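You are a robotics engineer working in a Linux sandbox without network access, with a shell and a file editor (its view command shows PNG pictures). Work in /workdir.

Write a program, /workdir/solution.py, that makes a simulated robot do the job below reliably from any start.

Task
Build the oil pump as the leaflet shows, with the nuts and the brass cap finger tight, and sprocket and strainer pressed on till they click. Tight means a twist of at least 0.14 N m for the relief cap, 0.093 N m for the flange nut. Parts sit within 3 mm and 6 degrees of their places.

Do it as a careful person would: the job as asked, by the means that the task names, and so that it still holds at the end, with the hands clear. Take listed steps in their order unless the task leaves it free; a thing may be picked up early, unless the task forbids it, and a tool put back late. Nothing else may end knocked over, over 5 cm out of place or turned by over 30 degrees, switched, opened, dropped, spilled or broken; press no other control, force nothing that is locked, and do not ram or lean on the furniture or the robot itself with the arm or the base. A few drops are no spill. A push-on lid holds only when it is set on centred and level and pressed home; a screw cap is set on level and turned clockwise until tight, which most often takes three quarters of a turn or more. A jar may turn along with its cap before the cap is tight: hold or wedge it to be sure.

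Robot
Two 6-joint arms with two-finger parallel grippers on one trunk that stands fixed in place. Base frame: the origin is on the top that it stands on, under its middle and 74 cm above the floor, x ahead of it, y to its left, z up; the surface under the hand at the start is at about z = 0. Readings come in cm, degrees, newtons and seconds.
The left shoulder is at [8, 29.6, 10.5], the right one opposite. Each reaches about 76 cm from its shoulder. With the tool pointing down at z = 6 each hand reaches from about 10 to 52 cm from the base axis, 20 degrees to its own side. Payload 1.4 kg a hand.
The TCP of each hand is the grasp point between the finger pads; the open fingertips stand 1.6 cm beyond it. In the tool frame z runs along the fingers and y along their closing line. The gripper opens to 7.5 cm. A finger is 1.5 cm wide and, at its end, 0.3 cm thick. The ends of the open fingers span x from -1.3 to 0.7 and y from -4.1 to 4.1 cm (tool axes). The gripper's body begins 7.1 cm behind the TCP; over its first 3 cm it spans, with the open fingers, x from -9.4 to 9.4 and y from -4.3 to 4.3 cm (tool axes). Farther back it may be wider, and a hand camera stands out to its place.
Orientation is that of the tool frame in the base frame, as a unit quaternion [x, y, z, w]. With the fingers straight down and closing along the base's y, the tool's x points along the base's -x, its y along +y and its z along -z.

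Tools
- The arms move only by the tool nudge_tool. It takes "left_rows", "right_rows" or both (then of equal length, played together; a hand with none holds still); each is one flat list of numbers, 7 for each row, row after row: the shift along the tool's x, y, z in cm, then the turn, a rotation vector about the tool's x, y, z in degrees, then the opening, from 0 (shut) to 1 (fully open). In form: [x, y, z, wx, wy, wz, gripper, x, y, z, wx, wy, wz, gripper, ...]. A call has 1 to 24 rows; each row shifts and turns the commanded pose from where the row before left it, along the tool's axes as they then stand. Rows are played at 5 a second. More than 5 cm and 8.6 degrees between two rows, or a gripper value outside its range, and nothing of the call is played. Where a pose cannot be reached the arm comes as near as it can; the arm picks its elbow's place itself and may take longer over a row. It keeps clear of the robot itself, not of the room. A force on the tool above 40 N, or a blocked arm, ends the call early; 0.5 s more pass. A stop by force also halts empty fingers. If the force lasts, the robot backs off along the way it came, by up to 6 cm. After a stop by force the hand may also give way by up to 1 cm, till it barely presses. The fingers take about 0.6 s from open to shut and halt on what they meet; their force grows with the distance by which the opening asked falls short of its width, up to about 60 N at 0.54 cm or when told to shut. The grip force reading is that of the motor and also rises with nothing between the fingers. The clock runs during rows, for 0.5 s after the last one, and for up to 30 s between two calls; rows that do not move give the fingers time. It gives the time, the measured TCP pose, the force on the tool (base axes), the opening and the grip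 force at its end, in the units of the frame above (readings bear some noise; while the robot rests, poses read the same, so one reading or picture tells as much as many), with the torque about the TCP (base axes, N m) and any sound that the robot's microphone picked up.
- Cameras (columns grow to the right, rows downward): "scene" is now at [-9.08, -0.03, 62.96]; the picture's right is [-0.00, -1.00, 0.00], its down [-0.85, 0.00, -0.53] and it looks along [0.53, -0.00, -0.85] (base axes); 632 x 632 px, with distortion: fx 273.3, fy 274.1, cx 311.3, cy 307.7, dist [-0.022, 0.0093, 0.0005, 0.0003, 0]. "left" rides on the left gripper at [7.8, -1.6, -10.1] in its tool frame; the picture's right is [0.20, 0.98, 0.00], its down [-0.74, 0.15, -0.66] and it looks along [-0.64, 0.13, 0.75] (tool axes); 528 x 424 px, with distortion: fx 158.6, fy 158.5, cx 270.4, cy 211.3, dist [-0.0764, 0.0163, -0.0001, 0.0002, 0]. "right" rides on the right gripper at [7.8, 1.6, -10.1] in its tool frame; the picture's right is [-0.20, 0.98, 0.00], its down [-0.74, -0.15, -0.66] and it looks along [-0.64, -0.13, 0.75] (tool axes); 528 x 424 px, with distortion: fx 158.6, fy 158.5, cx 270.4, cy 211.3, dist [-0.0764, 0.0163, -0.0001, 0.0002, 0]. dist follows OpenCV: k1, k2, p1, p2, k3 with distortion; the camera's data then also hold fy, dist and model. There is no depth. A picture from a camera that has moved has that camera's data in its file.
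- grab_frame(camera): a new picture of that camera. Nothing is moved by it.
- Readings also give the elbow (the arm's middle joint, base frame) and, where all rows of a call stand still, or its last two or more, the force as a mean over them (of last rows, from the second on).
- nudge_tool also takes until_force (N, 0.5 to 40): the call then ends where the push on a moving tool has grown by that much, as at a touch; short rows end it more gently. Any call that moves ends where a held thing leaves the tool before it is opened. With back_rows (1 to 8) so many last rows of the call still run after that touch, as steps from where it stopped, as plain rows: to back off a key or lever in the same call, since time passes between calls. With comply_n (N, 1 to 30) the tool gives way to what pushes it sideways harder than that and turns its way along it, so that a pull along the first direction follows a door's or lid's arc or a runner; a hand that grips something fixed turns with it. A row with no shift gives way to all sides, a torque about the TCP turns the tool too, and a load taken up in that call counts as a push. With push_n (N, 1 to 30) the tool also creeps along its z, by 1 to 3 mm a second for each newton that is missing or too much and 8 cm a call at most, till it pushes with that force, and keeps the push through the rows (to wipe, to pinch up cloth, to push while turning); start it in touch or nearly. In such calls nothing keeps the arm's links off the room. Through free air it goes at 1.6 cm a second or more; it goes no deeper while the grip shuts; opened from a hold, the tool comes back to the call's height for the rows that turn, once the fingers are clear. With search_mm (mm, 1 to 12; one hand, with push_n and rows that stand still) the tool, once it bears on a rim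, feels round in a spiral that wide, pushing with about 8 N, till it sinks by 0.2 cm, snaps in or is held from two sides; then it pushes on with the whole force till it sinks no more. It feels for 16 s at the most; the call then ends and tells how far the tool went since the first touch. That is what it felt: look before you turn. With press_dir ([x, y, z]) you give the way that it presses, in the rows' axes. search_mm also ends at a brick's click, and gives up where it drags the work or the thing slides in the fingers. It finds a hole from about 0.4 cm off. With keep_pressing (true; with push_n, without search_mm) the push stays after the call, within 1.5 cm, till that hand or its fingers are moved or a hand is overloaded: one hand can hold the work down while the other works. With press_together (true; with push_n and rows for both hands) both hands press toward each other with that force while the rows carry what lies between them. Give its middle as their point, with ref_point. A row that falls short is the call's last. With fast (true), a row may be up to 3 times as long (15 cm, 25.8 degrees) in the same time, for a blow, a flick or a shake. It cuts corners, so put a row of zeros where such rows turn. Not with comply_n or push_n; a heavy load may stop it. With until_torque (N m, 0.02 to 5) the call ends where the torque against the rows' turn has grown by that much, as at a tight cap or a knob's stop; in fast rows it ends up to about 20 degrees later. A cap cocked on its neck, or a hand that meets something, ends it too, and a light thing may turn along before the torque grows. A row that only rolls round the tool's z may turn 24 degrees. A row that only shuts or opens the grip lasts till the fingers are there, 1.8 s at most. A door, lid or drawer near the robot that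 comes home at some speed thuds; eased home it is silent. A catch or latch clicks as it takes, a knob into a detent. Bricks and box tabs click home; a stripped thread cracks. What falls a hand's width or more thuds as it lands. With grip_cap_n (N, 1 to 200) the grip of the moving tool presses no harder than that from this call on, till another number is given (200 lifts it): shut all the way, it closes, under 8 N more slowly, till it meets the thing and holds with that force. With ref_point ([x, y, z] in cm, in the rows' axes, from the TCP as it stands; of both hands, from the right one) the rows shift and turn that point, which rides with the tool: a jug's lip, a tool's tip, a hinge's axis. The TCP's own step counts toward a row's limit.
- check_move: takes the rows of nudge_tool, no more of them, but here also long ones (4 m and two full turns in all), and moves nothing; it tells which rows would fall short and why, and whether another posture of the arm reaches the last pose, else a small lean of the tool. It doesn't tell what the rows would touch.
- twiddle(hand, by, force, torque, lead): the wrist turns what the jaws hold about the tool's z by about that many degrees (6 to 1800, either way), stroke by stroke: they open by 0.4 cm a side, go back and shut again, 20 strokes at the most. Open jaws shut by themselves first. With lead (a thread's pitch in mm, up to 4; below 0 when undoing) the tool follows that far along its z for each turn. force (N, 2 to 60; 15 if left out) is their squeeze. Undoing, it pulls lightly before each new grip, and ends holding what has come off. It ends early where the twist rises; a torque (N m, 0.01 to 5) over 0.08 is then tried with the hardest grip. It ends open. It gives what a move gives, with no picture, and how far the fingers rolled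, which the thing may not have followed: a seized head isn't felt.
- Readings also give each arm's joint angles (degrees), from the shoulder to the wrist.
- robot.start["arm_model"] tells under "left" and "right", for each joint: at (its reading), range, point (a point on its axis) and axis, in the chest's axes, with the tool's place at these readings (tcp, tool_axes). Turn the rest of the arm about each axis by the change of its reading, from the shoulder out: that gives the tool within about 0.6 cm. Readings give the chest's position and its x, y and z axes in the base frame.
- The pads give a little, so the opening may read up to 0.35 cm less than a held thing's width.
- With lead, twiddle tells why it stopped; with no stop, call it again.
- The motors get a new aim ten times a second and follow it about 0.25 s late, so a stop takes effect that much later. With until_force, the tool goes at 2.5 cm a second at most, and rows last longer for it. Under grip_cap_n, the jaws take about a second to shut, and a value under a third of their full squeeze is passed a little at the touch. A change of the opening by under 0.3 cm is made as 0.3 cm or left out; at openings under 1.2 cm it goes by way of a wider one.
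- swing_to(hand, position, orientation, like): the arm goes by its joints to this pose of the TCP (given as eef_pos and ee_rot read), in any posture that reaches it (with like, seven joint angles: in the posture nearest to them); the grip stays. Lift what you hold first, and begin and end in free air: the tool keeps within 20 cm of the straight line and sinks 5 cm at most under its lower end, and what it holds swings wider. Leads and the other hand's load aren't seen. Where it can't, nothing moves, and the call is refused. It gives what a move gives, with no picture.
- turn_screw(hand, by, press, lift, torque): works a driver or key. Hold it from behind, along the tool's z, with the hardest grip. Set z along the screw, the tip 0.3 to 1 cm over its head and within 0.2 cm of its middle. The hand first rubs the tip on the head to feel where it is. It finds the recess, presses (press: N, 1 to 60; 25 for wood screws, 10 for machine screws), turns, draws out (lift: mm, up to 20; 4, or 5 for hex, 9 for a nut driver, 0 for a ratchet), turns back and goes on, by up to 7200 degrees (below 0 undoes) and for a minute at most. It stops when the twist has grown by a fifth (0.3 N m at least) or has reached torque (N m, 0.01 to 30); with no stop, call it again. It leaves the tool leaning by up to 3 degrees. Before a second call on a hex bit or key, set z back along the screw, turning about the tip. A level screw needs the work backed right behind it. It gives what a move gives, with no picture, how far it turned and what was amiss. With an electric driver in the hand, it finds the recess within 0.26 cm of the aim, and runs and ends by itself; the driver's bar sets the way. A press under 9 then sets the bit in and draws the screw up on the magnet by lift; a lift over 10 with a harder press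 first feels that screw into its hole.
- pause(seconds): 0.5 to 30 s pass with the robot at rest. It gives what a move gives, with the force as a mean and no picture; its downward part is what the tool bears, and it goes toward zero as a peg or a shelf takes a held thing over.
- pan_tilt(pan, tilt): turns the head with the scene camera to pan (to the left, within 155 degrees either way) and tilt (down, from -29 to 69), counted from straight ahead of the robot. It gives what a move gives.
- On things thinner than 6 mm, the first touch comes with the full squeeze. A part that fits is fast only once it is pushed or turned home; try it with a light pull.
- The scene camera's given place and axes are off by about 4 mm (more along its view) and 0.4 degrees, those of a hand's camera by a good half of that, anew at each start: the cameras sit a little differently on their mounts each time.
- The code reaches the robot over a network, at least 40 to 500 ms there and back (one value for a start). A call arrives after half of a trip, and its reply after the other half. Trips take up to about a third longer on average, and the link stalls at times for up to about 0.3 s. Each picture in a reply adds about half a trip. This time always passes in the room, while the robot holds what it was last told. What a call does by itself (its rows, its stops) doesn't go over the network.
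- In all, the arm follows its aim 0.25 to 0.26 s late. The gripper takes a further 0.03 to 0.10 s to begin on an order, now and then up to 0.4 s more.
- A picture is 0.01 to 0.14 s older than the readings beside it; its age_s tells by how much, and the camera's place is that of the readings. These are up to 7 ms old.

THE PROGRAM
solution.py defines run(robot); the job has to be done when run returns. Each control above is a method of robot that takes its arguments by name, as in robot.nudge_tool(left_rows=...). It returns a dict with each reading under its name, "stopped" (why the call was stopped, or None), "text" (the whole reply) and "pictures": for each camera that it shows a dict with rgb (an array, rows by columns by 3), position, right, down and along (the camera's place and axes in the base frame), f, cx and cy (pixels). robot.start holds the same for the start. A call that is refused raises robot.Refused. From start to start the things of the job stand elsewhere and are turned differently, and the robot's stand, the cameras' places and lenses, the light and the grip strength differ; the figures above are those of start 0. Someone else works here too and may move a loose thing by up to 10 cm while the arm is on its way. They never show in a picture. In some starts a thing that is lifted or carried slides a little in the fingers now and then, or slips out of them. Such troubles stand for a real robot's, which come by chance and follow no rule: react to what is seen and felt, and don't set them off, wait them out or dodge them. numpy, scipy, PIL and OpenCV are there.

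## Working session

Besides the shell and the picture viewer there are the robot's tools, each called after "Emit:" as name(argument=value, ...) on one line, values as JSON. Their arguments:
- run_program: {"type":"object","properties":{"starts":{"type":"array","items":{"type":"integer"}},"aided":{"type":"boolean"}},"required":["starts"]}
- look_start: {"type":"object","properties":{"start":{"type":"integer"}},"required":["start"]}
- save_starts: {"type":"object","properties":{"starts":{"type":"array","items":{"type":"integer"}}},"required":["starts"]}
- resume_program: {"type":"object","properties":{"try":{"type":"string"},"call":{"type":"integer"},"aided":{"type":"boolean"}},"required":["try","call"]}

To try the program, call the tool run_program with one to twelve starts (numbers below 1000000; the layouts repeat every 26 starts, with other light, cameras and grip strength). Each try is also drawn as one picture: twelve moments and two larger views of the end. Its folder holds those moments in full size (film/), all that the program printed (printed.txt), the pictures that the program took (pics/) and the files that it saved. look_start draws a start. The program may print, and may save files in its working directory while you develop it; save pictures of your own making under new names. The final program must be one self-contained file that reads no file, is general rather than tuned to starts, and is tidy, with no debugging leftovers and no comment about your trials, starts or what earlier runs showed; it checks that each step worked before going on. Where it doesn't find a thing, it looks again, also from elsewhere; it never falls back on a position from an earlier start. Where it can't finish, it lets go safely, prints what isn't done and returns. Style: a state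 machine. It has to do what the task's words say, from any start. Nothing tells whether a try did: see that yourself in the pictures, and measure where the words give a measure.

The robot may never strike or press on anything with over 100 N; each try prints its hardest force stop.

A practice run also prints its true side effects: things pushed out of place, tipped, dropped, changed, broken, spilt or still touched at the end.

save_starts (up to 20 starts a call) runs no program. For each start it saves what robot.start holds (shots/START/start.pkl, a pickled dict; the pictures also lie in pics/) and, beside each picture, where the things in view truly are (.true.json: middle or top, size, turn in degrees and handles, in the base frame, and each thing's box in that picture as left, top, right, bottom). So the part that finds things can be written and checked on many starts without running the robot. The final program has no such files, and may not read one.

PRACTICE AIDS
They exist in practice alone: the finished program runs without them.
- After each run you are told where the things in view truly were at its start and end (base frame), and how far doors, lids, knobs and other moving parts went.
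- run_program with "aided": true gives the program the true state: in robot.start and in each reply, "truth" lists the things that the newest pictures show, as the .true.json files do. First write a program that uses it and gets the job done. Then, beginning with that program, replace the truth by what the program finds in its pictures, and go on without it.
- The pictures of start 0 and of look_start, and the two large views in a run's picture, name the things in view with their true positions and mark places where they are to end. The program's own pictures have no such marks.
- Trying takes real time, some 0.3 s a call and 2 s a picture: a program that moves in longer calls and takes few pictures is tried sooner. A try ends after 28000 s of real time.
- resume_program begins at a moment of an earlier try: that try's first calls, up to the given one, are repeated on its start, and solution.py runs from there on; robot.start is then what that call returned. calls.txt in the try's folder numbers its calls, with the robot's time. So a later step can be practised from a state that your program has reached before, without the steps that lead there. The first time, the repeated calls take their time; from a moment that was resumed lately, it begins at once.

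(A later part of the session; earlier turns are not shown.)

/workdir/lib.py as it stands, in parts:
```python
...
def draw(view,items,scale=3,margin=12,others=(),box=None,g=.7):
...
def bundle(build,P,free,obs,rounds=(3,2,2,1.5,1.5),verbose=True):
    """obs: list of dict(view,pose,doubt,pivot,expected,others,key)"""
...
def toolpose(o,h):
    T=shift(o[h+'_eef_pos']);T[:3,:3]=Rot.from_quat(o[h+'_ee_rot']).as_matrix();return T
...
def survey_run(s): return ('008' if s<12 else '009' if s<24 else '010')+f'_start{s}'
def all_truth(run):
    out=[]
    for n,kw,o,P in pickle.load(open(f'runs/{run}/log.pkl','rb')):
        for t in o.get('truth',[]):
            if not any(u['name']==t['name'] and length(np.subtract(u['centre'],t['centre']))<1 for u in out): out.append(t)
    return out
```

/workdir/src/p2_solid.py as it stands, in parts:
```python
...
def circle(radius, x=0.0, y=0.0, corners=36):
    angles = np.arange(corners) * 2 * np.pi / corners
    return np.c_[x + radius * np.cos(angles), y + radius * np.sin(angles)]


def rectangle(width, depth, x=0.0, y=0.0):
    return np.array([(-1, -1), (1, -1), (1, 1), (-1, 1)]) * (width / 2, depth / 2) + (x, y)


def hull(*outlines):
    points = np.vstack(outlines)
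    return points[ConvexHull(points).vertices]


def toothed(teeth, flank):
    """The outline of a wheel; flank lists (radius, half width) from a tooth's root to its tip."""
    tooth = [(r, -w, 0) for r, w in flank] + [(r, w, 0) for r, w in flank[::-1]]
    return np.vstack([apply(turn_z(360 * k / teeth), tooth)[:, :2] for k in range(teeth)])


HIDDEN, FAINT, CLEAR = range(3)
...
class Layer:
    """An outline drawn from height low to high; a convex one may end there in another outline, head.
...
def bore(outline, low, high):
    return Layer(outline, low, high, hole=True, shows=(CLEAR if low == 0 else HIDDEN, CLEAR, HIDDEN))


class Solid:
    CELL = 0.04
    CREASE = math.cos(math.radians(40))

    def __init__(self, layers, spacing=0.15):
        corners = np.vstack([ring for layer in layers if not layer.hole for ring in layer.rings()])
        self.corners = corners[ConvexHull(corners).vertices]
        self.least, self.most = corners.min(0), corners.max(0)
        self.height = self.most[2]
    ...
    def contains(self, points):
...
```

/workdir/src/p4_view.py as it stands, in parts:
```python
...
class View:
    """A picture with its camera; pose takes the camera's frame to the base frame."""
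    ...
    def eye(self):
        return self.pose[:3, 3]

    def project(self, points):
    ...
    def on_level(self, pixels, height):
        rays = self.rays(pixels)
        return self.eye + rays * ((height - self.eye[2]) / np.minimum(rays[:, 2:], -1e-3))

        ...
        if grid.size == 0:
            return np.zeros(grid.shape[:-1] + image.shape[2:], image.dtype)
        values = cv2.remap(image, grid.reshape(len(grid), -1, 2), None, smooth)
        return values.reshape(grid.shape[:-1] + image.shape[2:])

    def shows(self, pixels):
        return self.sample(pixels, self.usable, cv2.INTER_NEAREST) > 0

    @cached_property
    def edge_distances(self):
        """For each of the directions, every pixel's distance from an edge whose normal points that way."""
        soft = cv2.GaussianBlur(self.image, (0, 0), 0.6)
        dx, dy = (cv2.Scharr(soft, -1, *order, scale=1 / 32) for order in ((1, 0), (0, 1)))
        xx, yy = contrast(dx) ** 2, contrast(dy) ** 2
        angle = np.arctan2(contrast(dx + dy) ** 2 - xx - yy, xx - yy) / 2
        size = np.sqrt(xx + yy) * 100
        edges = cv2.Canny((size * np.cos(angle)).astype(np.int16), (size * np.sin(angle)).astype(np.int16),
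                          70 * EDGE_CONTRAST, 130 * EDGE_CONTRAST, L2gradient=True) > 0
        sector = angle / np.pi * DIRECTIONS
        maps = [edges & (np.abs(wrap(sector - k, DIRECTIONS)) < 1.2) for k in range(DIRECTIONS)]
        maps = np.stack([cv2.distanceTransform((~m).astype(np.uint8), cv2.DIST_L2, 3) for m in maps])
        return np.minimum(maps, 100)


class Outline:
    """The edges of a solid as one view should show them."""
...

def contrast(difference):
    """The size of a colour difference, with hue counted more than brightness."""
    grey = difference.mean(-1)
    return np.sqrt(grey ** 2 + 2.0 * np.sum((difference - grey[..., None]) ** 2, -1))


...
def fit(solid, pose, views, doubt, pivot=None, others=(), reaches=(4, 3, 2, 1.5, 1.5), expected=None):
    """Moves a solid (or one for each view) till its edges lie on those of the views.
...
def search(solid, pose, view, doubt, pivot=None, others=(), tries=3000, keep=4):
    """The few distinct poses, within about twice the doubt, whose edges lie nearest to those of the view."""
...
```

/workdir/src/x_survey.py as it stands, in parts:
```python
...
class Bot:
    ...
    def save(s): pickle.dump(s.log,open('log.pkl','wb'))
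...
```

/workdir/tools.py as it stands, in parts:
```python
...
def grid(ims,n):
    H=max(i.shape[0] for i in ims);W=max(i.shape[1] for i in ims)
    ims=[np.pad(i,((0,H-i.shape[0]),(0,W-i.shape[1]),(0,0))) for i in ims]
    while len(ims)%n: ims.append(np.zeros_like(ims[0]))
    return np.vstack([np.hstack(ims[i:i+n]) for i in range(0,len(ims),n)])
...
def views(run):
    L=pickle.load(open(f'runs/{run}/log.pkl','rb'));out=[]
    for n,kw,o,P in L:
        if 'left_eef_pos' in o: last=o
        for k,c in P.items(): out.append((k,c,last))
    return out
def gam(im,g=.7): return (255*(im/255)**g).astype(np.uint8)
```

View /workdir/tmp/a.png

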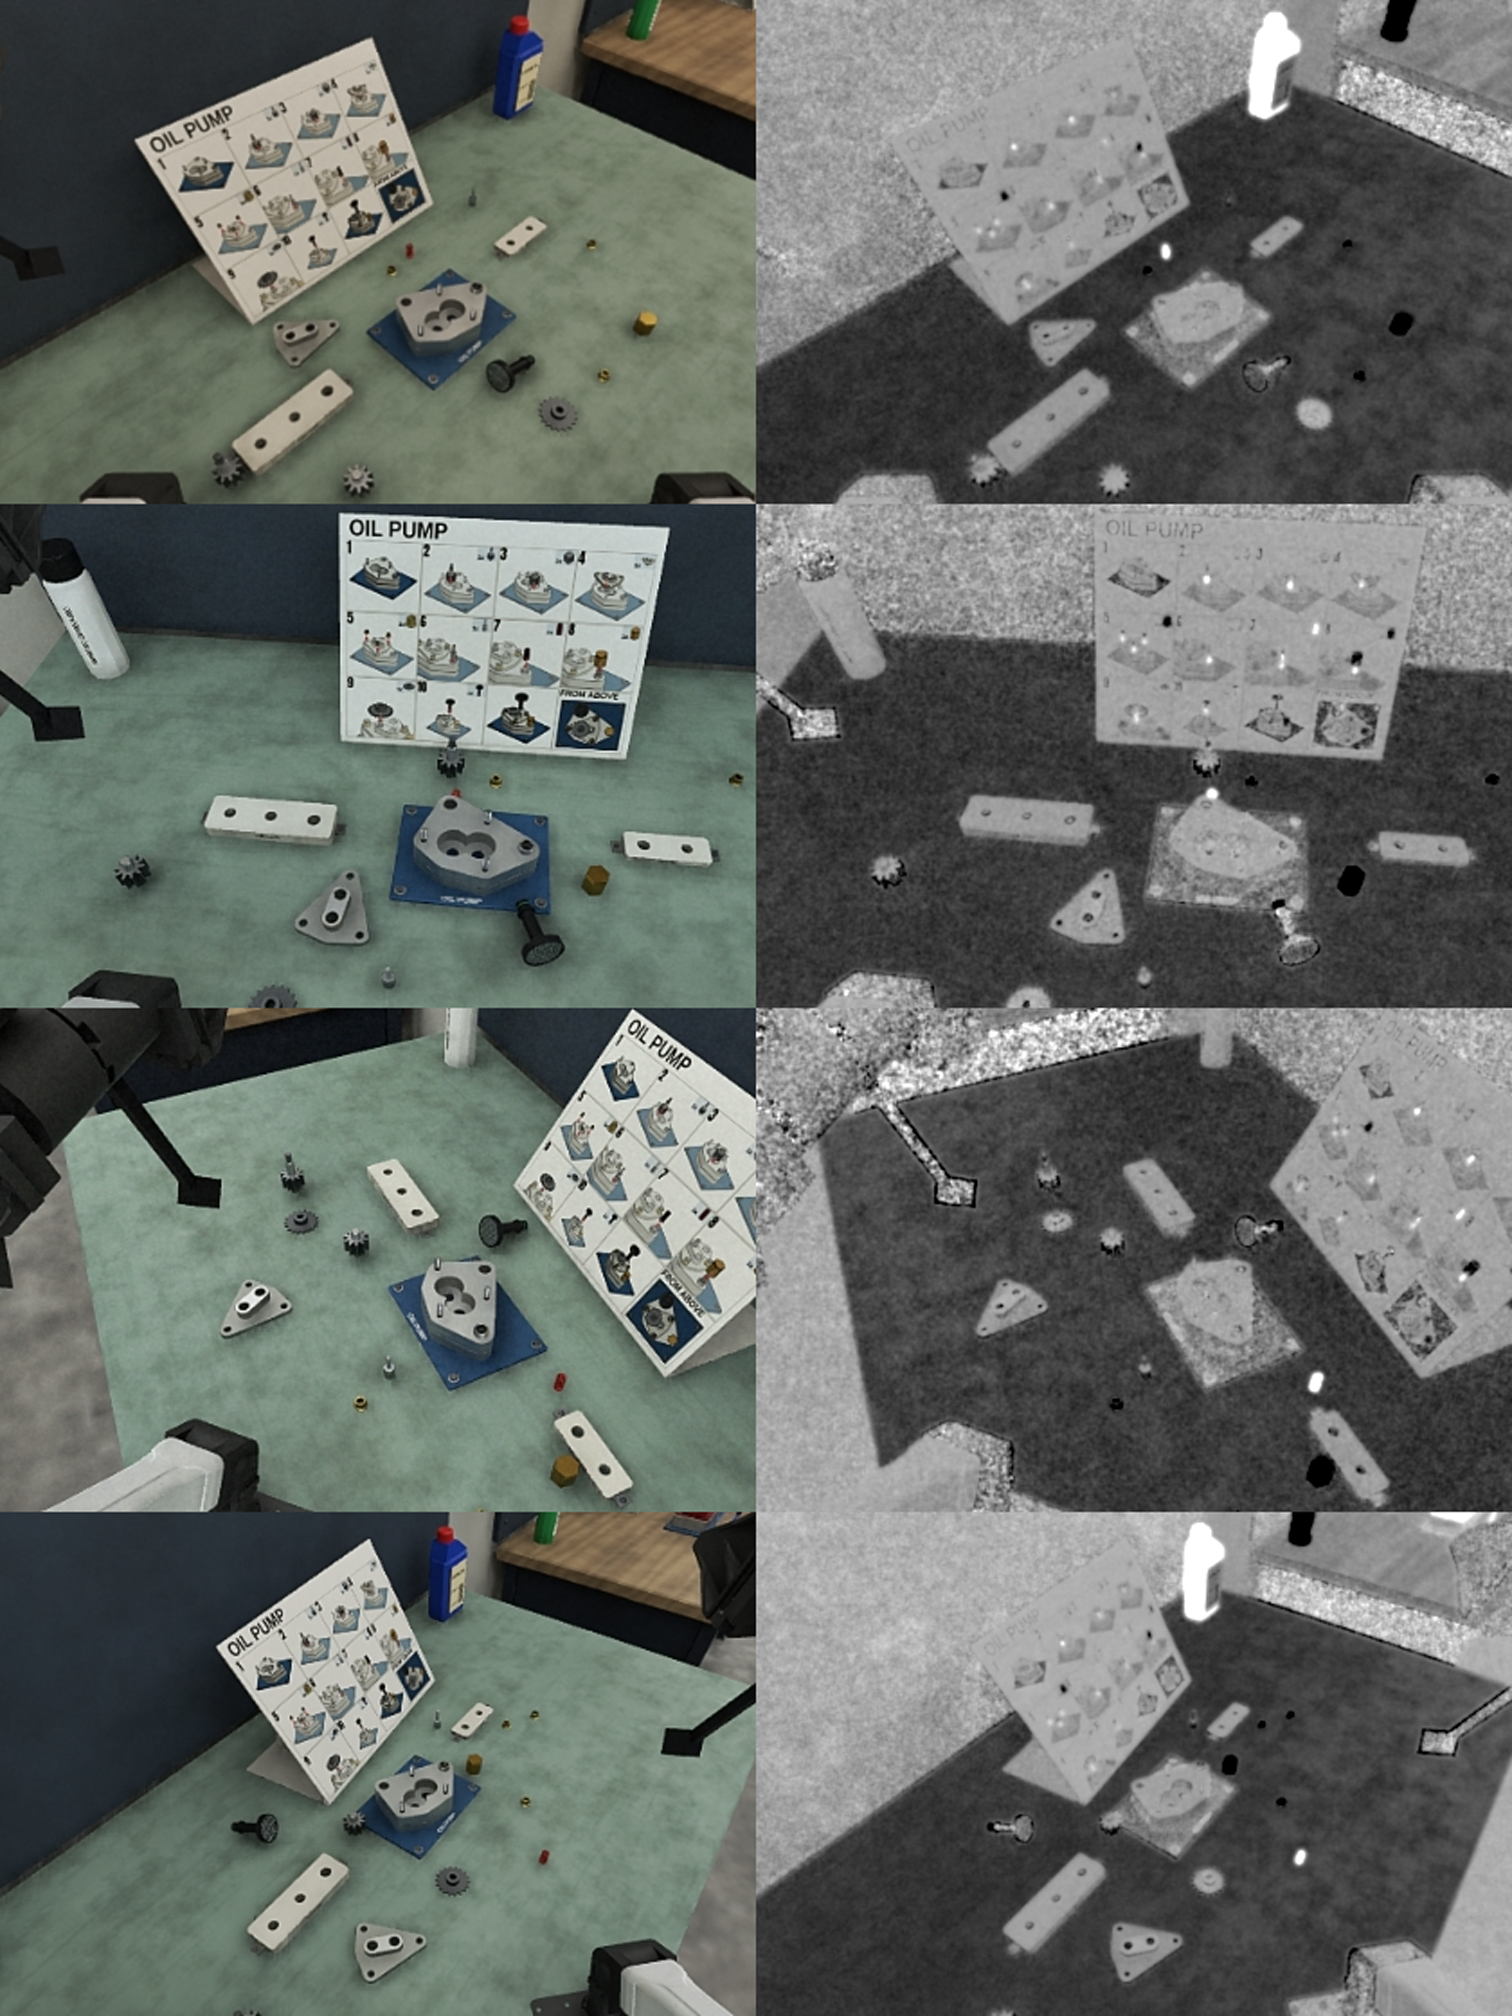

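```bash
cd /workdir && cat > src/p1_geom.py <<'E'
import itertools
import math
from dataclasses import dataclass, field
from functools import cached_property, lru_cache

import cv2
import numpy as np
from scipy import ndimage
from scipy.spatial import ConvexHull
from scipy.spatial.transform import Rotation


# ---------------------------------------------------------------------------
# Poses: 4 x 4 matrices, in centimetres and degrees
# ---------------------------------------------------------------------------

UP = np.array([0.0, 0.0, 1.0])


def shift(x, y=None, z=None):
    offset = np.asarray(x, float) if y is None else np.stack(np.broadcast_arrays(x, y, z), -1)
    pose = np.tile(np.eye(4), offset.shape[:-1] + (1, 1))
    pose[..., :3, 3] = offset
    return pose


def turn(vector):
    """The pose that turns by a rotation vector."""
    pose = np.eye(4)
    pose[:3, :3] = cv2.Rodrigues(np.radians(np.asarray(vector, float)))[0]
    return pose


def turn_round(axis, angle):
    a, b = (axis + 1) % 3, (axis + 2) % 3
    pose = np.tile(np.eye(4), np.shape(angle) + (1, 1))
    pose[..., a, a] = pose[..., b, b] = np.cos(np.radians(angle))
    pose[..., b, a] = np.sin(np.radians(angle))
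    pose[..., a, b] = -pose[..., b, a]
    return pose


def turn_x(angle):
    return turn_round(0, angle)


def turn_y(angle):
    return turn_round(1, angle)


def turn_z(angle):
    return turn_round(2, angle)


def turn_of(pose):
    """The rotation vector of a pose."""
    return Rotation.from_matrix(pose[..., :3, :3]).as_rotvec(degrees=True)


def turn_about(point, vector):
    return shift(point) @ turn(vector) @ shift(-np.asarray(point))


def inverse(pose):
    back = pose.copy()
    back[..., :3, :3] = np.swapaxes(pose[..., :3, :3], -1, -2)
    back[..., :3, 3:] = -back[..., :3, :3] @ pose[..., :3, 3:]
    return back


def apply(pose, points):
    """Carries a point or a row of points along with a pose, or with each of many."""
    points = np.asarray(points, float)
    offset = pose[..., :3, 3] if points.ndim == 1 else pose[..., None, :3, 3]
    return points @ np.swapaxes(pose[..., :3, :3], -1, -2) + offset


def difference(a, b):
    """The shift and the turn, in the outer frame's axes, that take pose a to pose b."""
    return np.r_[b[:3, 3] - a[:3, 3], turn_of(b @ inverse(a))]


def moved(pose, step):
    return shift(step[:3]) @ turn_about(pose[:3, 3], step[3:]) @ pose


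def length(vector):
    return float(np.linalg.norm(vector))


def unit(vectors):
    vectors = np.asarray(vectors, float)
    return vectors / (np.linalg.norm(vectors, axis=-1, keepdims=True) + 1e-12)


def wrap(angle, period=360.0):
    return (angle + period / 2) % period - period / 2


def bearing(vector):
    return math.degrees(math.atan2(vector[1], vector[0]))


def turn_between(a, b):
    """The shortest rotation vector that takes direction a to direction b."""
    axis = np.cross(a, b)
    return unit(axis) * math.degrees(math.atan2(length(axis), np.dot(a, b)))


def tilt_of(pose):
    return np.degrees(np.arccos(np.clip(pose[..., 2, 2], -1, 1)))


def combinations(*axes):
    """Each combination of the axes' values, as one flat array for each axis."""
    return [column.ravel() for column in np.meshgrid(*axes, indexing="ij")]
E
python3 - <<'E'
import re
p='/workdir/src/p4_view.py';s=open(p).read()
s=s.replace('def contrast(difference):','def contrast(change):').replace('grey = difference.mean(-1)','grey = change.mean(-1)').replace('(difference - grey[..., None])','(change - grey[..., None])')
open(p,'w').write(s)
p='/workdir/src/p2_solid.py';s=open(p).read()
s+='''
    @cached_property
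    def _distance_field(self):
        cell = max(0.08, (self.most - self.least).max() / 100)
        origin = self.least - 1.5 + cell / 2
        axes = [np.arange(low, high + 1.5, cell) for low, high in zip(origin, self.most)]
        outside = ~self.contains(np.stack(np.meshgrid(*axes, indexing="ij"), -1))
        return origin, cell, (ndimage.distance_transform_edt(outside) - 0.5) * cell

    def distance(self, points):
        """How far points in the solid's frame are from it, at the least."""
        origin, cell, distances = self._distance_field
        cells = (points - origin) / cell
        nearest = np.clip(cells, 0, np.array(distances.shape) - 1)
        within = distances[tuple(np.moveaxis(np.round(nearest).astype(int), -1, 0))]
        return np.sign(within) * np.hypot(within, np.linalg.norm(cells - nearest, axis=-1) * cell)
'''
s=s.replace('''class Solid:''','''def turned(profile, x=0.0, y=0.0):
    """The layers of a round piece, from its profile as (height, radius) pairs."""
    return [Layer(circle(r0, x, y), z0, z1, None if r0 == r1 else circle(r1, x, y), shows=(FAINT, FAINT, FAINT))
            for (z0, r0), (z1, r1) in zip(profile, profile[1:]) if z1 > z0]


class Solid:''')
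open(p,'w').write(s)
E
cat > src/p3_models.py <<'E'
# ---------------------------------------------------------------------------
# The pump. Its frame lies on the bench under the middle between the gears, with
# x toward the relief valve; each part's frame lies at its foot, on its axis.
# ---------------------------------------------------------------------------

SHAFTS = ((-1.6, 0.0), (1.6, 0.0))
STUDS = ((-5.22, 0.0), (2.38, 3.5), (2.38, -3.5))
VALVE = (7.22, 0.0)
PORT = (-2.42, 6.0)
PLATE_SIZE, PLATE_MIDDLE = (19.5, 14.86), (1.0, 1.28)
PLATE_TOP, POCKET_FLOOR, BODY_TOP, VALVE_TOP, STUD_TOP = 0.75, 2.48, 4.7, 5.5, 6.86
COVER_PLATE = 0.8

BODY = Solid([
    Layer(rectangle(*PLATE_SIZE, *PLATE_MIDDLE), 0, PLATE_TOP, shows=(FAINT, FAINT, FAINT)),
    *(Layer(circle(0.71, PLATE_MIDDLE[0] + x, PLATE_MIDDLE[1] + y), PLATE_TOP, PLATE_TOP + 0.12,
            shows=(CLEAR, FAINT, HIDDEN)) for x in (-8.6, 8.6) for y in (-6.28, 6.28)),
    Layer(hull(circle(1.26, -5.26, -0.03), circle(1.42, -2.48, -2.25), circle(1.45, 2.37, -3.31),
               circle(1.74, 7.16, 0.01), circle(1.7, -2.34, 5.92)), PLATE_TOP, BODY_TOP),
    Layer(circle(1.0, *VALVE), BODY_TOP, VALVE_TOP, shows=(CLEAR, FAINT, FAINT)),
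    *(Layer(circle(0.38, *stud), BODY_TOP, STUD_TOP, shows=(CLEAR, FAINT, FAINT)) for stud in STUDS),
    *(bore(circle(1.985, *shaft), POCKET_FLOOR, BODY_TOP) for shaft in SHAFTS),
    *(bore(circle(0.74, *shaft), PLATE_TOP, POCKET_FLOOR) for shaft in SHAFTS),
    bore(circle(0.71, *VALVE), 1.0, VALVE_TOP),
    bore(circle(0.82, *PORT), 1.0, BODY_TOP)], 0.25)

GEAR_WHEEL = Layer(toothed(10, ((1.22, 0.225), (1.55, 0.19), (1.9, 0.07))), 1.2, 3.35, shows=(FAINT, CLEAR, FAINT))
GEAR_FOOT = turned(((0, 0.58), (0.12, 0.7), (1.2, 0.7)))
LONG_GEAR = Solid([*GEAR_FOOT, GEAR_WHEEL,
                   *turned(((3.35, 0.7), (5.6, 0.7), (5.72, 0.58), (5.72, 0.5), (7.28, 0.5), (7.4, 0.38)))])
SHORT_GEAR = Solid([*GEAR_FOOT, GEAR_WHEEL, *turned(((3.35, 0.7), (4.68, 0.7), (4.8, 0.58)))])
COVER = Solid([
    Layer(hull(*(circle(1.07, *stud) for stud in STUDS), *(circle(2.55, *shaft) for shaft in SHAFTS)), 0, COVER_PLATE),
    Layer(hull(*(circle(1.16, *shaft) for shaft in SHAFTS)), COVER_PLATE, 2.2, shows=(FAINT, CLEAR, FAINT)),
    *(bore(circle(0.48, *stud), 0, COVER_PLATE) for stud in STUDS),
    *(bore(circle(0.755, *shaft), 0, 2.2) for shaft in SHAFTS)], 0.2)
NUT = Solid([*turned(((0, 0.85), (0.15, 0.85), (0.3, 0.72))),
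             Layer(circle(0.745, corners=6), 0.3, 1.1, shows=(CLEAR, CLEAR, FAINT)), bore(circle(0.425), 0, 1.1)], 0.1)
PISTON = Solid([Layer(circle(0.68), 0, 2.15), *turned(((2.15, 0.3), (4.2, 0.3)))], 0.1)
SPRING = Solid([*turned(((0, 0.6), (2.6, 0.6))), bore(circle(0.415), 0.01, 2.6)], 0.1)
CAP = Solid([Layer(circle(1.5, corners=6), 0, 2.8),
             Layer(circle(1.5, corners=6), 2.8, 2.9, circle(1.39, corners=6), shows=(FAINT, FAINT, FAINT)),
             bore(circle(1.03), 0, 2.4)])
SPROCKET = Solid([Layer(toothed(21, ((2.33, 0.24), (2.7, 0.04))), 0, 0.32, shows=(FAINT, CLEAR, HIDDEN)),
                  Layer(circle(1.0), 0.32, 1.4), bore(circle(0.53), 0, 1.4)])
STRAINER = Solid(turned(((0, 0.68), (0.12, 0.8), (1.4, 0.8), (1.4, 1.07), (1.65, 1.07), (1.65, 0.8), (5.5, 0.8),
                         (6.5, 2.4), (7.4, 2.4))))


# ---------------------------------------------------------------------------
# The arms' build
# ---------------------------------------------------------------------------

SIDE = {"right": 1, "left": -1}
JOINT_AXES = (2, 1, 1, 1, 0, 2)
JOINT_LEAST = np.array([-148.0, -88, 2, -88, 2, -118])
JOINT_MOST = np.array([173.0, 118, 175, 88, 178, 118])
SHOULDER_OUT, UPPER_ARM, FOREARM, ELBOW_KINK, WRIST = 2.0, 26.4, 25.22, 13.76, 7.4
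WRIST_TO_TOOL = np.array([4.4, 0.0, 16.63])
FULL_OPENING = 7.5
POINTING_DOWN = turn_y(180)
# Cross-sections of a finger in the tool frame: z, back and front in x, inner and outer face in y.
FINGER = ((-4.81, -5.87, 0.65, 0.286, 2.244), (-1.25, -3.02, 0.65, 0.11, 0.761),
          (1.27, -0.60, 0.65, -0.013, 0.311), (1.374, -0.16, 0.50, -0.018, 0.15))


@lru_cache(maxsize=64)
def fingers(opening):
    layers = []
    for side in (-1, 1):
        rings = [rectangle(front - back, outer - inner, (front + back) / 2, side * (opening + inner + outer) / 2)
                 for _, back, front, inner, outer in FINGER]
        layers += [Layer(rings[k], FINGER[k][0], FINGER[k + 1][0], rings[k + 1],
                         shows=(HIDDEN, FAINT if k == 2 else HIDDEN, FAINT)) for k in range(3)]
    return Solid(layers)


def arm_root(side):
    return np.array([6.0, -30.0 * side, 10.5])


def camera_mount(side):
    """Where a hand's camera is meant to sit in the tool frame."""
    right, along = unit((-0.203 * side, 0.979, 0)), unit((-0.643, -0.1333 * side, 0.7543))
    mount = shift(7.8, 1.6 * side, -10.1)
    mount[:3, :3] = Rotation.from_matrix(np.c_[right, np.cross(along, right), along]).as_matrix()
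    return mount


def link_frames(side, joints):
    """The frames of the six links, each with its origin in its joint, and then the tool's."""
    q = np.moveaxis(np.asarray(joints, float), -1, 0)
    steps = (shift(arm_root(side)) @ turn_z(side * q[0]),
             shift(SHOULDER_OUT, 0, 0) @ turn_y(q[1]),
             shift(0, 0, UPPER_ARM) @ turn_y(q[2] - ELBOW_KINK),
             shift(0, 0, FOREARM) @ turn_y(q[3] + ELBOW_KINK),
             shift(0, 0, WRIST) @ turn_x(side * (q[4] - 90)),
             turn_z(side * q[5]),
             shift(WRIST_TO_TOOL))
    return list(itertools.accumulate(steps, np.matmul))


def joints_for(side, tool):
    """The joint angles for a tool pose, or for each of many; NaN where the arm is too short."""
    x, y, z = np.moveaxis(apply(tool, -WRIST_TO_TOOL) - arm_root(side), -1, 0)
    swing = np.arctan2(y, x)
    hand = turn_z(-np.degrees(swing)) @ tool
    pitch = np.arctan2(hand[..., 0, 2], hand[..., 2, 2]) % (2 * np.pi)
    out, up = np.hypot(x, y) - SHOULDER_OUT - WRIST * np.sin(pitch), z - WRIST * np.cos(pitch)
    cosine = (out ** 2 + up ** 2 - UPPER_ARM ** 2 - FOREARM ** 2) / (2 * UPPER_ARM * FOREARM)
    bend = np.arccos(np.where(np.abs(cosine) < 1, cosine, np.nan))
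    shoulder = np.arctan2(out, up) - np.arctan2(FOREARM * np.sin(bend), UPPER_ARM + FOREARM * cosine)
    elbow = bend + np.radians(ELBOW_KINK)
    yaw = np.pi / 2 - side * np.arcsin(np.clip(hand[..., 1, 2], -1, 1))
    roll = np.arctan2(hand[..., 1, 0], hand[..., 1, 1])
    return np.degrees(np.stack([side * swing, shoulder, elbow, pitch - shoulder - elbow, yaw, side * roll], -1))


def balls_along(start, end, radius, number):
    return np.c_[np.linspace(start, end, number), np.full(number, radius)]


@lru_cache(maxsize=64)
def finger_balls(opening):
    """Balls (x, y, z, radius) that cover the fingers, in the tool frame."""
    balls = []
    for z, number in ((1.33, 3), (0.8, 4), (0.1, 4), (-0.7, 5), (-1.6, 5), (-2.7, 4), (-3.9, 4)):
        back, front, inner, outer = (np.interp(z, *np.array(FINGER).T[[0, k]]) for k in (1, 2, 3, 4))
        radius = max((outer - inner) / 2, 0.17)
        for y in np.array([-1, 1]) * (opening / 2 + inner + radius):
            balls.append(balls_along((back + radius, y, z), (front - radius, y, z), radius, number))
    return np.vstack(balls)


@lru_cache(maxsize=64)
def hand_balls(side, opening):
    """Balls that cover the gripper's body and the camera, in the tool frame."""
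    slides = [balls_along((-9.0, y, -5.7), (-0.4, y, -5.7), 1.3, 6) for y in (-opening / 2 - 1.2, opening / 2 + 1.2)]
    housing = [balls_along((-8.4, y, -7.8), (-0.9, y, -7.8), 2.0, 4) for y in (-2.8, 0, 2.8)]
    camera = camera_mount(side)[:3, 3]
    return np.vstack([*slides, *housing, balls_along((-4.4, 0, -11), (-4.4, 0, -18), 3.8, 3), [(-8, 0, -10.5, 2.5)],
                      balls_along((0, 0, -11.5), camera, 1.0, 5), [(*(camera + (0.4, 0, -0.5)), 2.0)]])


def arm_balls(side, joints, opening):
    """The centres and radii of balls that cover an arm from its upper arm to the roots of its fingers."""
    frames = link_frames(side, joints)
    links = ((frames[1], balls_along((0, 0, 8), (0, 0, UPPER_ARM), 5.0, 4)),
             (frames[2] @ turn_y(ELBOW_KINK), balls_along((-6, 0, 0), (-6, 0, 24.5), 4.2, 6)),
             (frames[3], balls_along((-3, 0, 3), (-3, 0, WRIST), 4.0, 2)),
             (frames[6], hand_balls(side, round(opening, 1))))
    return (np.concatenate([apply(frame, balls[:, :3]) for frame, balls in links], -2),
            np.concatenate([balls[:, 3] for _, balls in links]))
E
cat > /tmp/a.py <<'E'
import sys; sys.path.insert(0,'/workdir')
import time;t=time.time()
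from lib import *
print(time.time()-t);t=time.time();BODY.distance(np.zeros((1,3)));print(time.time()-t)
_,M,_=pickle.load(open('tmp/ba2.pkl','rb'))
ims=[]
for run,i in (('007_start5',3),('007_start5',10),('009_start13',10),('009_start13',0),('009_start22',11)):
    k,c,o=views(run)[i];v=View(c);im=gam(v.rgb,.6).copy()
    for h in SIDE:
        if h==k: continue
        T=toolpose(o,h);q=joints_for(SIDE[h],T);print(q.round(1),o[h+'_joint angles'])
        C,R=arm_balls(SIDE[h],q,o[h+'_grip_width']);F=finger_balls(o[h+'_grip_width'])
        for p,r in zip(np.r_[C,apply(T,F[:,:3])],np.r_[R,F[:,3]]):
            d=unit(p-v.eye);a=unit(np.cross(d,UP));b=np.cross(d,a);cc=circle(r)
            cv2.polylines(im,[v.project(p+cc[:,:1]*a+cc[:,1:]*b).round().astype(np.int32)],True,(255,0,0))
    ims.append(im)
save('tmp/a.png',grid(ims,3))
E
python3 /tmp/a.py
```

```text
0.531822919845581
0.14437317848205566
[ 34.8   8.7 115.5  55.4  89.7  34.8] [34.8, 8.8, 0.0, 115.5, 55.5, 89.7, 34.8]
[ 47.   -2.5 104.4  41.4  62.7 -31.1] [47.0, -2.5, 0.0, 104.4, 41.4, 62.6, -31.2]
[ 42.3   4.1 121.4  54.9  89.9 -47.4] [42.3, 4.0, 0.0, 121.5, 54.9, 89.9, -47.4]
[ -0.5 -49.5  99.7  30.5  89.6  -0.3] [-0.4, -49.6, 0.0, 99.7, 30.5, 89.7, -0.3]
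[  1.5 -49.8  99.9  30.3  91.3  -0.1] [1.9, -49.9, 0.0, 100.1, 30.2, 91.8, -0.2]
[ 0.4 26.6 73.8 81.8 89.6  0.4] [0.4, 26.6, 0.0, 73.8, 81.8, 89.7, 0.4]
[ 0.3 25.7 76.6 79.  89.8  0.4] [0.4, 25.7, 0.0, 76.7, 79.0, 89.7, 0.4]
[  3.9 -49.8  99.6  30.5  93.9  -0.5] [3.7, -49.7, 0.0, 99.6, 30.4, 93.7, -0.5]
[  0.3 -49.3  99.   30.9  90.3  -0. ] [0.1, -49.4, 0.0, 99.1, 30.9, 90.1, 0.0]
```

View /workdir/tmp/a.png

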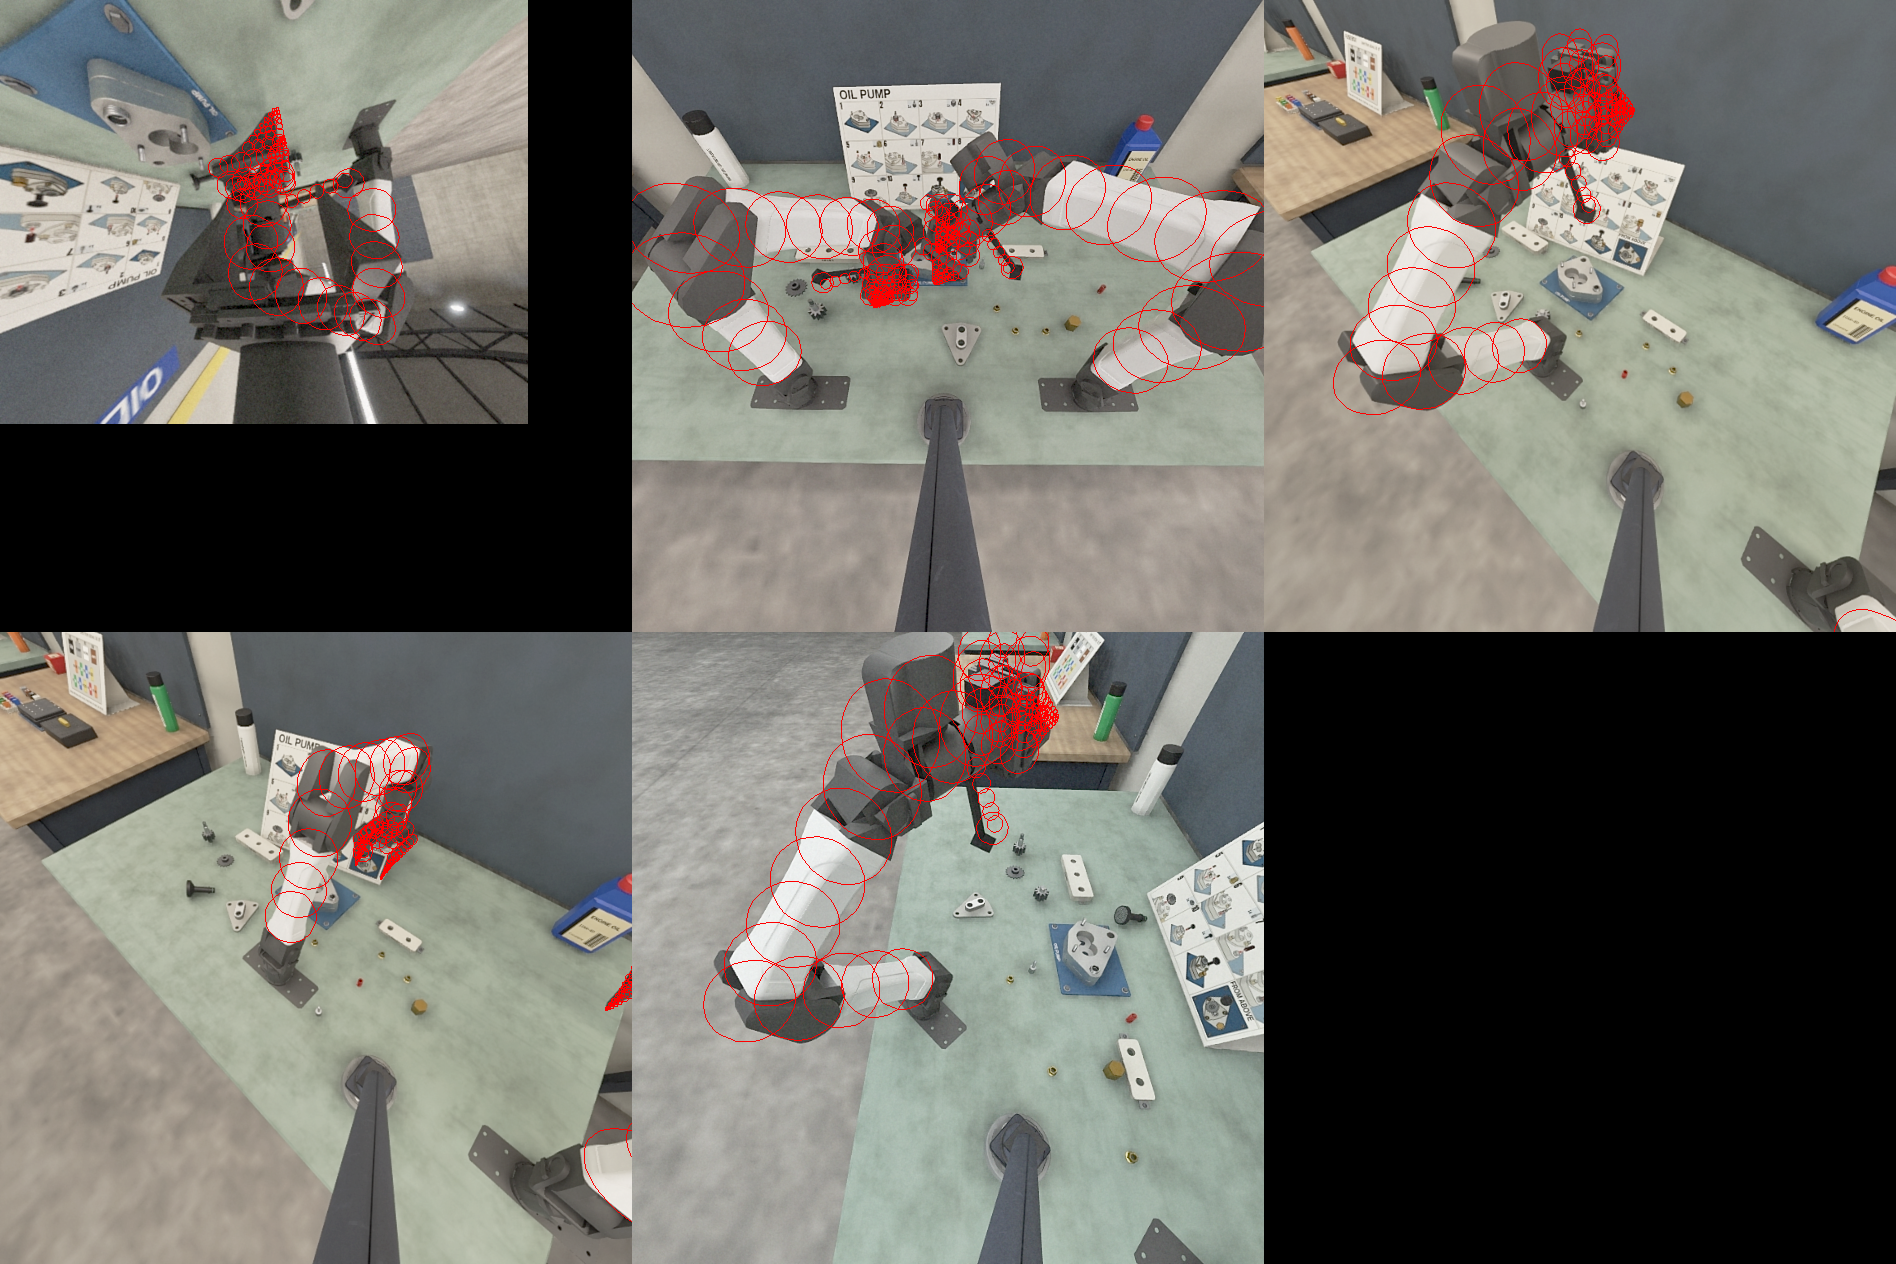

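```bash
cd /workdir && python3 - <<'E'
p='/workdir/src/p3_models.py';s=open(p).read()
s=s.replace("(frames[3], balls_along((-3, 0, 3), (-3, 0, WRIST), 4.0, 2)),","(frames[3], balls_along((0, 0, WRIST), (-7, 0, WRIST), 4.0, 3)),")
s=s.replace("balls_along((0, 0, -11.5), camera, 1.0, 5)","balls_along((0, 0, -14), camera, 1.2, 5)")
open(p,'w').write(s)
p='/workdir/src/p4_view.py';s=open(p).read()
s=s.replace('''    @cached_property
    def edge_distances''','''    @cached_property
    def colours(self):
        """How much greyer (less green), warmer (red against blue) and lighter each pixel is than the bench."""
        red, green, blue = np.moveaxis(np.log(self.image + 6), -1, 0)
        colours = np.stack([(red + blue) / 2 - green, red - blue, green], -1)
        bench = (np.abs(colours[..., 0] + 0.14) < 0.06) & (np.abs(colours[..., 1]) < 0.35) & (green > 4.2)
        return colours - (np.median(colours[bench], 0) if bench.sum() > 2000 else np.float32((-0.13, 0, 4.9)))

    @cached_property
    def edge_distances''')
open(p,'w').write(s)
E
cat > src/p5_find.py <<'E'
# ---------------------------------------------------------------------------
# Finding things in pictures
# ---------------------------------------------------------------------------

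def patches(mask, least):
    """The outlines, in pixels, of the connected patches of a mask."""
    outlines, _ = cv2.findContours(mask.astype(np.uint8), cv2.RETR_LIST, cv2.CHAIN_APPROX_NONE)
    return [outline[:, 0] for outline in outlines if -cv2.contourArea(outline, oriented=True) > least]


def rectangles(view, mask, height):
    """Yields the pose, length and width of the rectangle round each patch, if it lies at this height."""
    for outline in patches(mask & (view.usable > 0), 60):
        middle, sides, angle = cv2.minAreaRect(view.on_level(outline, height)[:, :2].astype(np.float32))
        yield shift(*middle, 0) @ turn_z(angle + 90 * (sides[0] < sides[1])), max(sides), min(sides)


def best_fit(solid, poses, view, doubt, pivot=None, others=()):
    """The best fit of a solid near any of some poses."""
    fits = [fit(solid, start, [view], doubt, pivot, others, expected=pose)
            for pose in poses for start in search(solid, pose, view, doubt, pivot, others, keep=3)]
    return max(fits, key=lambda found: found.support, default=None)


def find_body(view):
    blue = view.colours[..., 1] < -0.5
    poses = [pose @ turn_z(angle) @ shift(-PLATE_MIDDLE[0], -PLATE_MIDDLE[1], 0)
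             for pose, *sides in rectangles(view, blue, PLATE_TOP) for angle in (0, 180)
             if length(np.subtract(sides, PLATE_SIZE)) < 3 and length(pose[:2, 3]) < 90]
    found = best_fit(BODY, poses, view, (0.8, 0.8, 0.01, 0.01, 0.01, 4))
    return found if found and found.support > 0.45 else None
E
cat > /tmp/a.py <<'E'
import sys; sys.path.insert(0,'/workdir')
from lib import *
out={}
for s in range(26):
    V=views(survey_run(s));tr=all_truth(survey_run(s))
    fs=[find_body(View(V[i][1])) for i in (9,10,11)]
    print(s,[f and round(f.support,2) for f in fs],end=' ')
    if not any(fs): print();continue
    f=max((f for f in fs if f),key=lambda f:f.support);B=f.pose;out[s]=B
    print(B[:2,3].round(1),round(bearing(B[:,0]),1),end=' ')
    for t in tr:
        if t['name']=='leaflet': print('leaf',apply(inverse(B),t['centre'])[:2].round(1),round(wrap(t['yaw']-bearing(B[:,0]))),end=' ')
    v=View(V[10][1]);c=v.colours
    for T,a,b in rectangles(v,(c[...,2]>.18)&(c[...,0]>.06),2):
        if 8<a<25 and length(T[:2,3]-B[:2,3])<45: print('H',(inverse(B)@T)[:2,3].round(1),round(wrap(bearing((inverse(B)@T)[:,0]),180)),round(a,1),round(b,1),end=' ')
    print()
pickle.dump(out,open('tmp/bodies.pkl','wb'))
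E
time python3 /tmp/a.py
```

```text
0 [None, None, None] 
1 [None, None, None] 
2 [None, None, None] 
3 [0.84, 0.83, 0.83] [33.9 -0.6] -89.8 leaf [ 0.8 30.1] 1 H [25.6  4.5] 0 10.7 4.0 H [-25.9   4.1] 0 16.8 5.6 
4 [None, None, None] 
5 [None, None, None] 
6 [None, None, None] 
7 [0.82, 0.81, 0.8] [ 39.1 -15.1] -90.2 leaf [-3.1 28. ] 1 H [ 23.3 -35.9] -84 15.4 11.7 H [-26.    3.7] 0 16.8 5.7 H [25.6  4. ] -1 10.7 4.1 
8 [None, None, None] 
9 [None, None, None] 
10 [None, 0.79, None] [39.1 -5.1] -90.2 leaf [-6.6 30.9] 4 H [25.4  4.2] 3 10.5 3.8 H [-25.9   3.8] -1 16.6 5.3 
11 [None, None, None] 
12 [0.78, None, None] [38.7  5.1] -90.2 leaf [ 6.5 29.8] -1 H [25.4  4.1] -1 10.6 4.0 H [-25.7   3.4] 1 16.6 5.4 
13 [None, None, None] 
14 [None, None, None] 
15 [None, None, None] 
16 [None, None, None] 
17 [None, None, None] 
18 [None, None, None] 
19 [None, None, None] 
20 [None, None, None] 
21 [None, None, None] 
22 [None, None, None] 
23 [None, None, None] 
24 [None, None, None] 
25 [None, None, None] 
real	0m10.747s
user	0m10.103s
sys	0m0.765s
```

```bash
cd /workdir && cat > /tmp/b.py <<'E'
import sys; sys.path.insert(0,'/workdir')
from lib import *
for s in range(0,26,3):
    V=views(survey_run(s));v=View(V[10][1])
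    print(s,[(T[:2,3].round().tolist(),round(a,1),round(b,1)) for T,a,b in rectangles(v,v.colours[...,1]<-.5,.75) if length(T[:2,3])<90])
E
python3 /tmp/b.py
```

```text
0 [([35.0, 0.0], 14.7, 8.7), ([40.0, -13.0], 9.0, 4.1)]
3 [([35.0, -1.0], 19.3, 15.0), ([62.0, -21.0], 9.9, 4.7), ([61.0, -15.0], 9.6, 4.1)]
6 [([41.0, -12.0], 14.9, 8.0), ([40.0, 1.0], 14.6, 7.6)]
9 [([40.0, -12.0], 14.9, 7.3), ([41.0, -1.0], 14.3, 8.0)]
12 [([39.0, -1.0], 15.0, 9.1), ([38.0, 12.0], 15.0, 9.0), ([65.0, -20.0], 9.7, 4.6), ([65.0, -14.0], 10.0, 3.2)]
15 [([39.0, 29.0], 14.4, 8.2), ([34.0, 41.0], 10.3, 5.9), ([70.0, 31.0], 7.0, 2.8)]
18 [([40.0, 33.0], 14.7, 8.5), ([34.0, 45.0], 10.2, 5.7)]
21 [([30.0, 41.0], 10.3, 5.9), ([36.0, 29.0], 14.7, 8.5), ([65.0, 10.0], 7.1, 3.0), ([62.0, 16.0], 9.8, 2.4), ([83.0, -30.0], 37.6, 13.7)]
24 [([42.0, -6.0], 14.5, 9.4), ([47.0, -19.0], 8.7, 3.5)]
```

```bash
cd /workdir && python3 - <<'E'
p='/workdir/src/p5_find.py';s=open(p).read()
a=s.index('def rectangles');b=s.index('def best_fit')
s=s[:a]+s[b:]
a=s.index('def find_body')
s=s[:a]+'''def find_body(view):
    """The pump body's fit, starting from its blue plate, which may show in two pieces."""
    pieces = [view.on_level(outline, PLATE_TOP)[:, :2].astype(np.float32)
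              for outline in patches(view.colours[..., 1] < -0.5, 30)]
    plates = []
    for pair in itertools.combinations_with_replacement([p for p in pieces if np.abs(p).max() < 90], 2):
        middle, sides, angle = cv2.minAreaRect(np.vstack(pair))
        plate = shift(*middle, 0) @ turn_z(angle + 90 * (sides[0] < sides[1]))
        plates.append((length(np.subtract((max(sides), min(sides)), PLATE_SIZE)), plate))
    poses = [plate @ turn_z(angle) @ shift(-PLATE_MIDDLE[0], -PLATE_MIDDLE[1], 0)
             for misfit, plate in sorted(plates, key=lambda entry: entry[0])[:2] if misfit < 4 for angle in (0, 180)]
    found = best_fit(BODY, poses, view, (0.8, 0.8, 0.01, 0.01, 0.01, 4))
    return found if found and found.support > 0.5 else None
'''
open(p,'w').write(s)
E
sed -i '/v=View(V\[10\]/,+2d' /tmp/a.py; time python3 /tmp/a.py
cat > /tmp/b.py <<'E'
import sys; sys.path.insert(0,'/workdir')
from lib import *
Bs=pickle.load(open('tmp/bodies.pkl','rb'))
def G(p): return type('G',(),p)
def hold(p):
    g=G(p);F=(FAINT,CLEAR,FAINT)
    return Solid([Layer(rectangle(g.w,g.d,g.x,g.y),0,g.h,shows=F)]+[bore(circle(g.r,g.x+k*g.s,g.y),.3,g.h) for k in g.ks],.3)
ims=[]
for P in (dict(w=16.8,d=5.6,x=-25.9,y=3.9,h=2.,r=.8,s=5.6,ks=(-1,0,1)),dict(w=10.7,d=4,x=25.5,y=4.1,h=1.8,r=.75,s=2.6,ks=(-1,1))):
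    S=hold(P);obs=[]
    for s,B in Bs.items():
        v=View(views(survey_run(s))[10][1]);db=[.7,.7,.3,.3,.3,1];pv=B@shift(P['x'],P['y'],0)
        B=fit(BODY,B,[v],[1,1,.5,.3,.3,2]).pose
        f=best_fit(S,[B],v,db,pv)
        if f.support>.45: obs.append(dict(view=v,pose=f.pose,doubt=db,pivot=pv,expected=B))
    P=bundle(hold,P,'w d x y h r s'.split(),obs,(3,2,2,2,1.5,1.5));print(P,len(obs))
    print(np.array([difference(shift(P['x'],P['y'],0),inverse(o['expected'])@o['pose']@shift(P['x'],P['y'],0)) for o in obs]).std(0))
    ims+=[draw(o['view'],[(hold(P),o['pose'])],400) for o in obs[:4]]
def board(p):
    g=G(p);return Solid([Layer(rectangle(g.w,.3,0,g.y0),0,g.h,rectangle(g.w,.3,0,g.y1),shows=(FAINT,)*3)],.6)
P=dict(w=42,y0=-9.5,y1=0.,h=26.5);S=board(P);obs=[]
for s,B in Bs.items():
    for t in all_truth(survey_run(s)):
        if t['name']=='leaflet':
            v=View(views(survey_run(s))[10][1]);T=shift(*t['centre'][:2],0)@turn_z(t['yaw']);db=[.7,.7,.4,.4,.4,1]
            obs.append(dict(view=v,pose=T,doubt=db,pivot=None,expected=T))
P=bundle(board,P,'w y0 y1 h'.split(),obs,(8,8,6,6,4,4,3,3,2,2));print(P,[round(o['support'],2) for o in obs])
ims+=[draw(o['view'],[(board(P),o['pose'])],400) for o in obs[:4]]
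save('tmp/a.png',grid(ims,4))
E
time python3 /tmp/b.py
```

```text
0 [0.8, 0.8, 0.78] [38.5 -4.4] -45.2 leaf [-0.2 32.5] 0 
1 [0.84, 0.83, 0.81] [48.5 15.2] -134.6 leaf [ 9.5 29.5] 7 
2 [0.82, 0.81, 0.8] [42.2  7.5] -135.3 leaf [ 0.7 30.3] 4 
3 [0.84, 0.83, 0.83] [33.9 -0.6] -89.8 leaf [ 0.8 30.1] 1 
4 [0.81, 0.82, 0.83] [38.6 34.1] -89.9 
5 [0.84, 0.84, 0.82] [39.4  5.1] -90.1 leaf [-1.9 30.6] 3 
6 [0.76, 0.73, 0.76] [40.1 -5.5] -89.9 leaf [-4.3 30. ] -1 
7 [0.82, 0.81, 0.8] [ 39.1 -15.1] -90.2 leaf [-3.1 28. ] 1 
8 [0.82, 0.83, 0.79] [39.5  4.7] -90.2 leaf [ 7.6 30.2] 3 
9 [0.79, 0.79, 0.8] [39.7 -5.3] -90.1 leaf [ 1.2 29. ] 1 
10 [0.78, 0.79, 0.81] [39.1 -5. ] -90.1 leaf [-6.4 30.9] 4 
11 [0.82, 0.79, 0.79] [24.7 40.8] -89.5 leaf [-7.4 28.7] 1 
12 [0.78, 0.8, 0.82] [38.6  5.1] -89.9 leaf [ 6.6 29.8] -1 
13 [0.82, 0.82, 0.8] [29.5 40.3] -89.8 leaf [-10.   20.4] 13 
14 [0.78, 0.76, 0.75] [34.2 35.2] -90.0 leaf [ 5.2 29.2] 7 
15 [0.75, 0.73, 0.73] [38.9 35.5] -90.2 
16 [0.8, 0.77, 0.76] [38.8 -5.5] -90.0 leaf [ 1.  29.8] 1 
17 [0.76, 0.76, 0.75] [38.6  5.4] -90.0 leaf [ 5.  30.1] -1 
18 [0.81, 0.83, 0.84] [38.7 39.6] -90.4 leaf [-8.2 32. ] -1 
19 [0.78, 0.76, 0.76] [39.7 40.6] -89.5 leaf [10.4 23.5] 6 
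20 [0.82, 0.8, 0.8] [39.1  5.2] -90.1 leaf [ 7.1 29.4] -6 
21 [0.77, 0.77, 0.78] [34.5 35.5] -90.1 leaf [ 7.8 29.3] 2 
22 [0.69, 0.7, 0.68] [41.1 15.4] -134.6 leaf [ 0.9 31.7] -3 
23 [0.82, 0.82, 0.83] [ 38.2 -15. ] -90.0 
24 [0.83, 0.83, 0.82] [ 45.4 -11. ] -45.0 leaf [11.2 25.7] 7 
25 [0.84, 0.85, 0.84] [38.4  4.6] -134.9 leaf [ 8.  27.7] 2 
3 0.74 0.307 | 2 0.812 0.14 | 2 0.83 0.041 | 2 0.83 0.025 | 1.5 0.835 0.019 | 1.5 0.832 0.013 | 
{'w': 17.016, 'd': 5.663, 'x': -26.062, 'y': 4.058, 'h': 1.605, 'r': 0.712, 's': 5.702, 'ks': (-1, 0, 1)} 26
[0.06445961 0.05088625 0.088953   0.02886645 0.05239034 0.10213514]
3 0.649 0.11 | 2 0.692 0.064 | 2 0.695 0.042 | 2 0.696 0.027 | 1.5 0.7 0.023 | 1.5 0.701 0.024 | 
{'w': 10.8, 'd': 4.001, 'x': 25.77, 'y': 4.282, 'h': 1.867, 'r': 0.614, 's': 2.671, 'ks': (-1, 1)} 26
[0.32578591 0.12779214 0.04751814 0.02051231 0.01098234 0.11149683]
8 0.433 1.25 | 8 0.44 1.219 | 6 0.495 1.097 | 6 0.495 1.062 | 4 0.551 0.785 | 4 0.567 0.747 | 3 0.609 0.555 | 3 0.631 0.512 | 2 0.671 0.354 | 2 0.693 0.349 | 
{'w': 41.785, 'y0': -10.093, 'y1': 2.0, 'h': 24.5} [0.7, 0.75, 0.71, 0.67, 0.72, 0.7, 0.67, 0.72, 0.71, 0.71, 0.66, 0.67, 0.66, 0.72, 0.64, 0.7, 0.63, 0.72, 0.7, 0.67, 0.6, 0.67, 0.83]
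real	1m17.787s
user	1m14.834s
sys	0m3.202s

real	0m33.738s
user	0m32.642s
sys	0m1.324s
```

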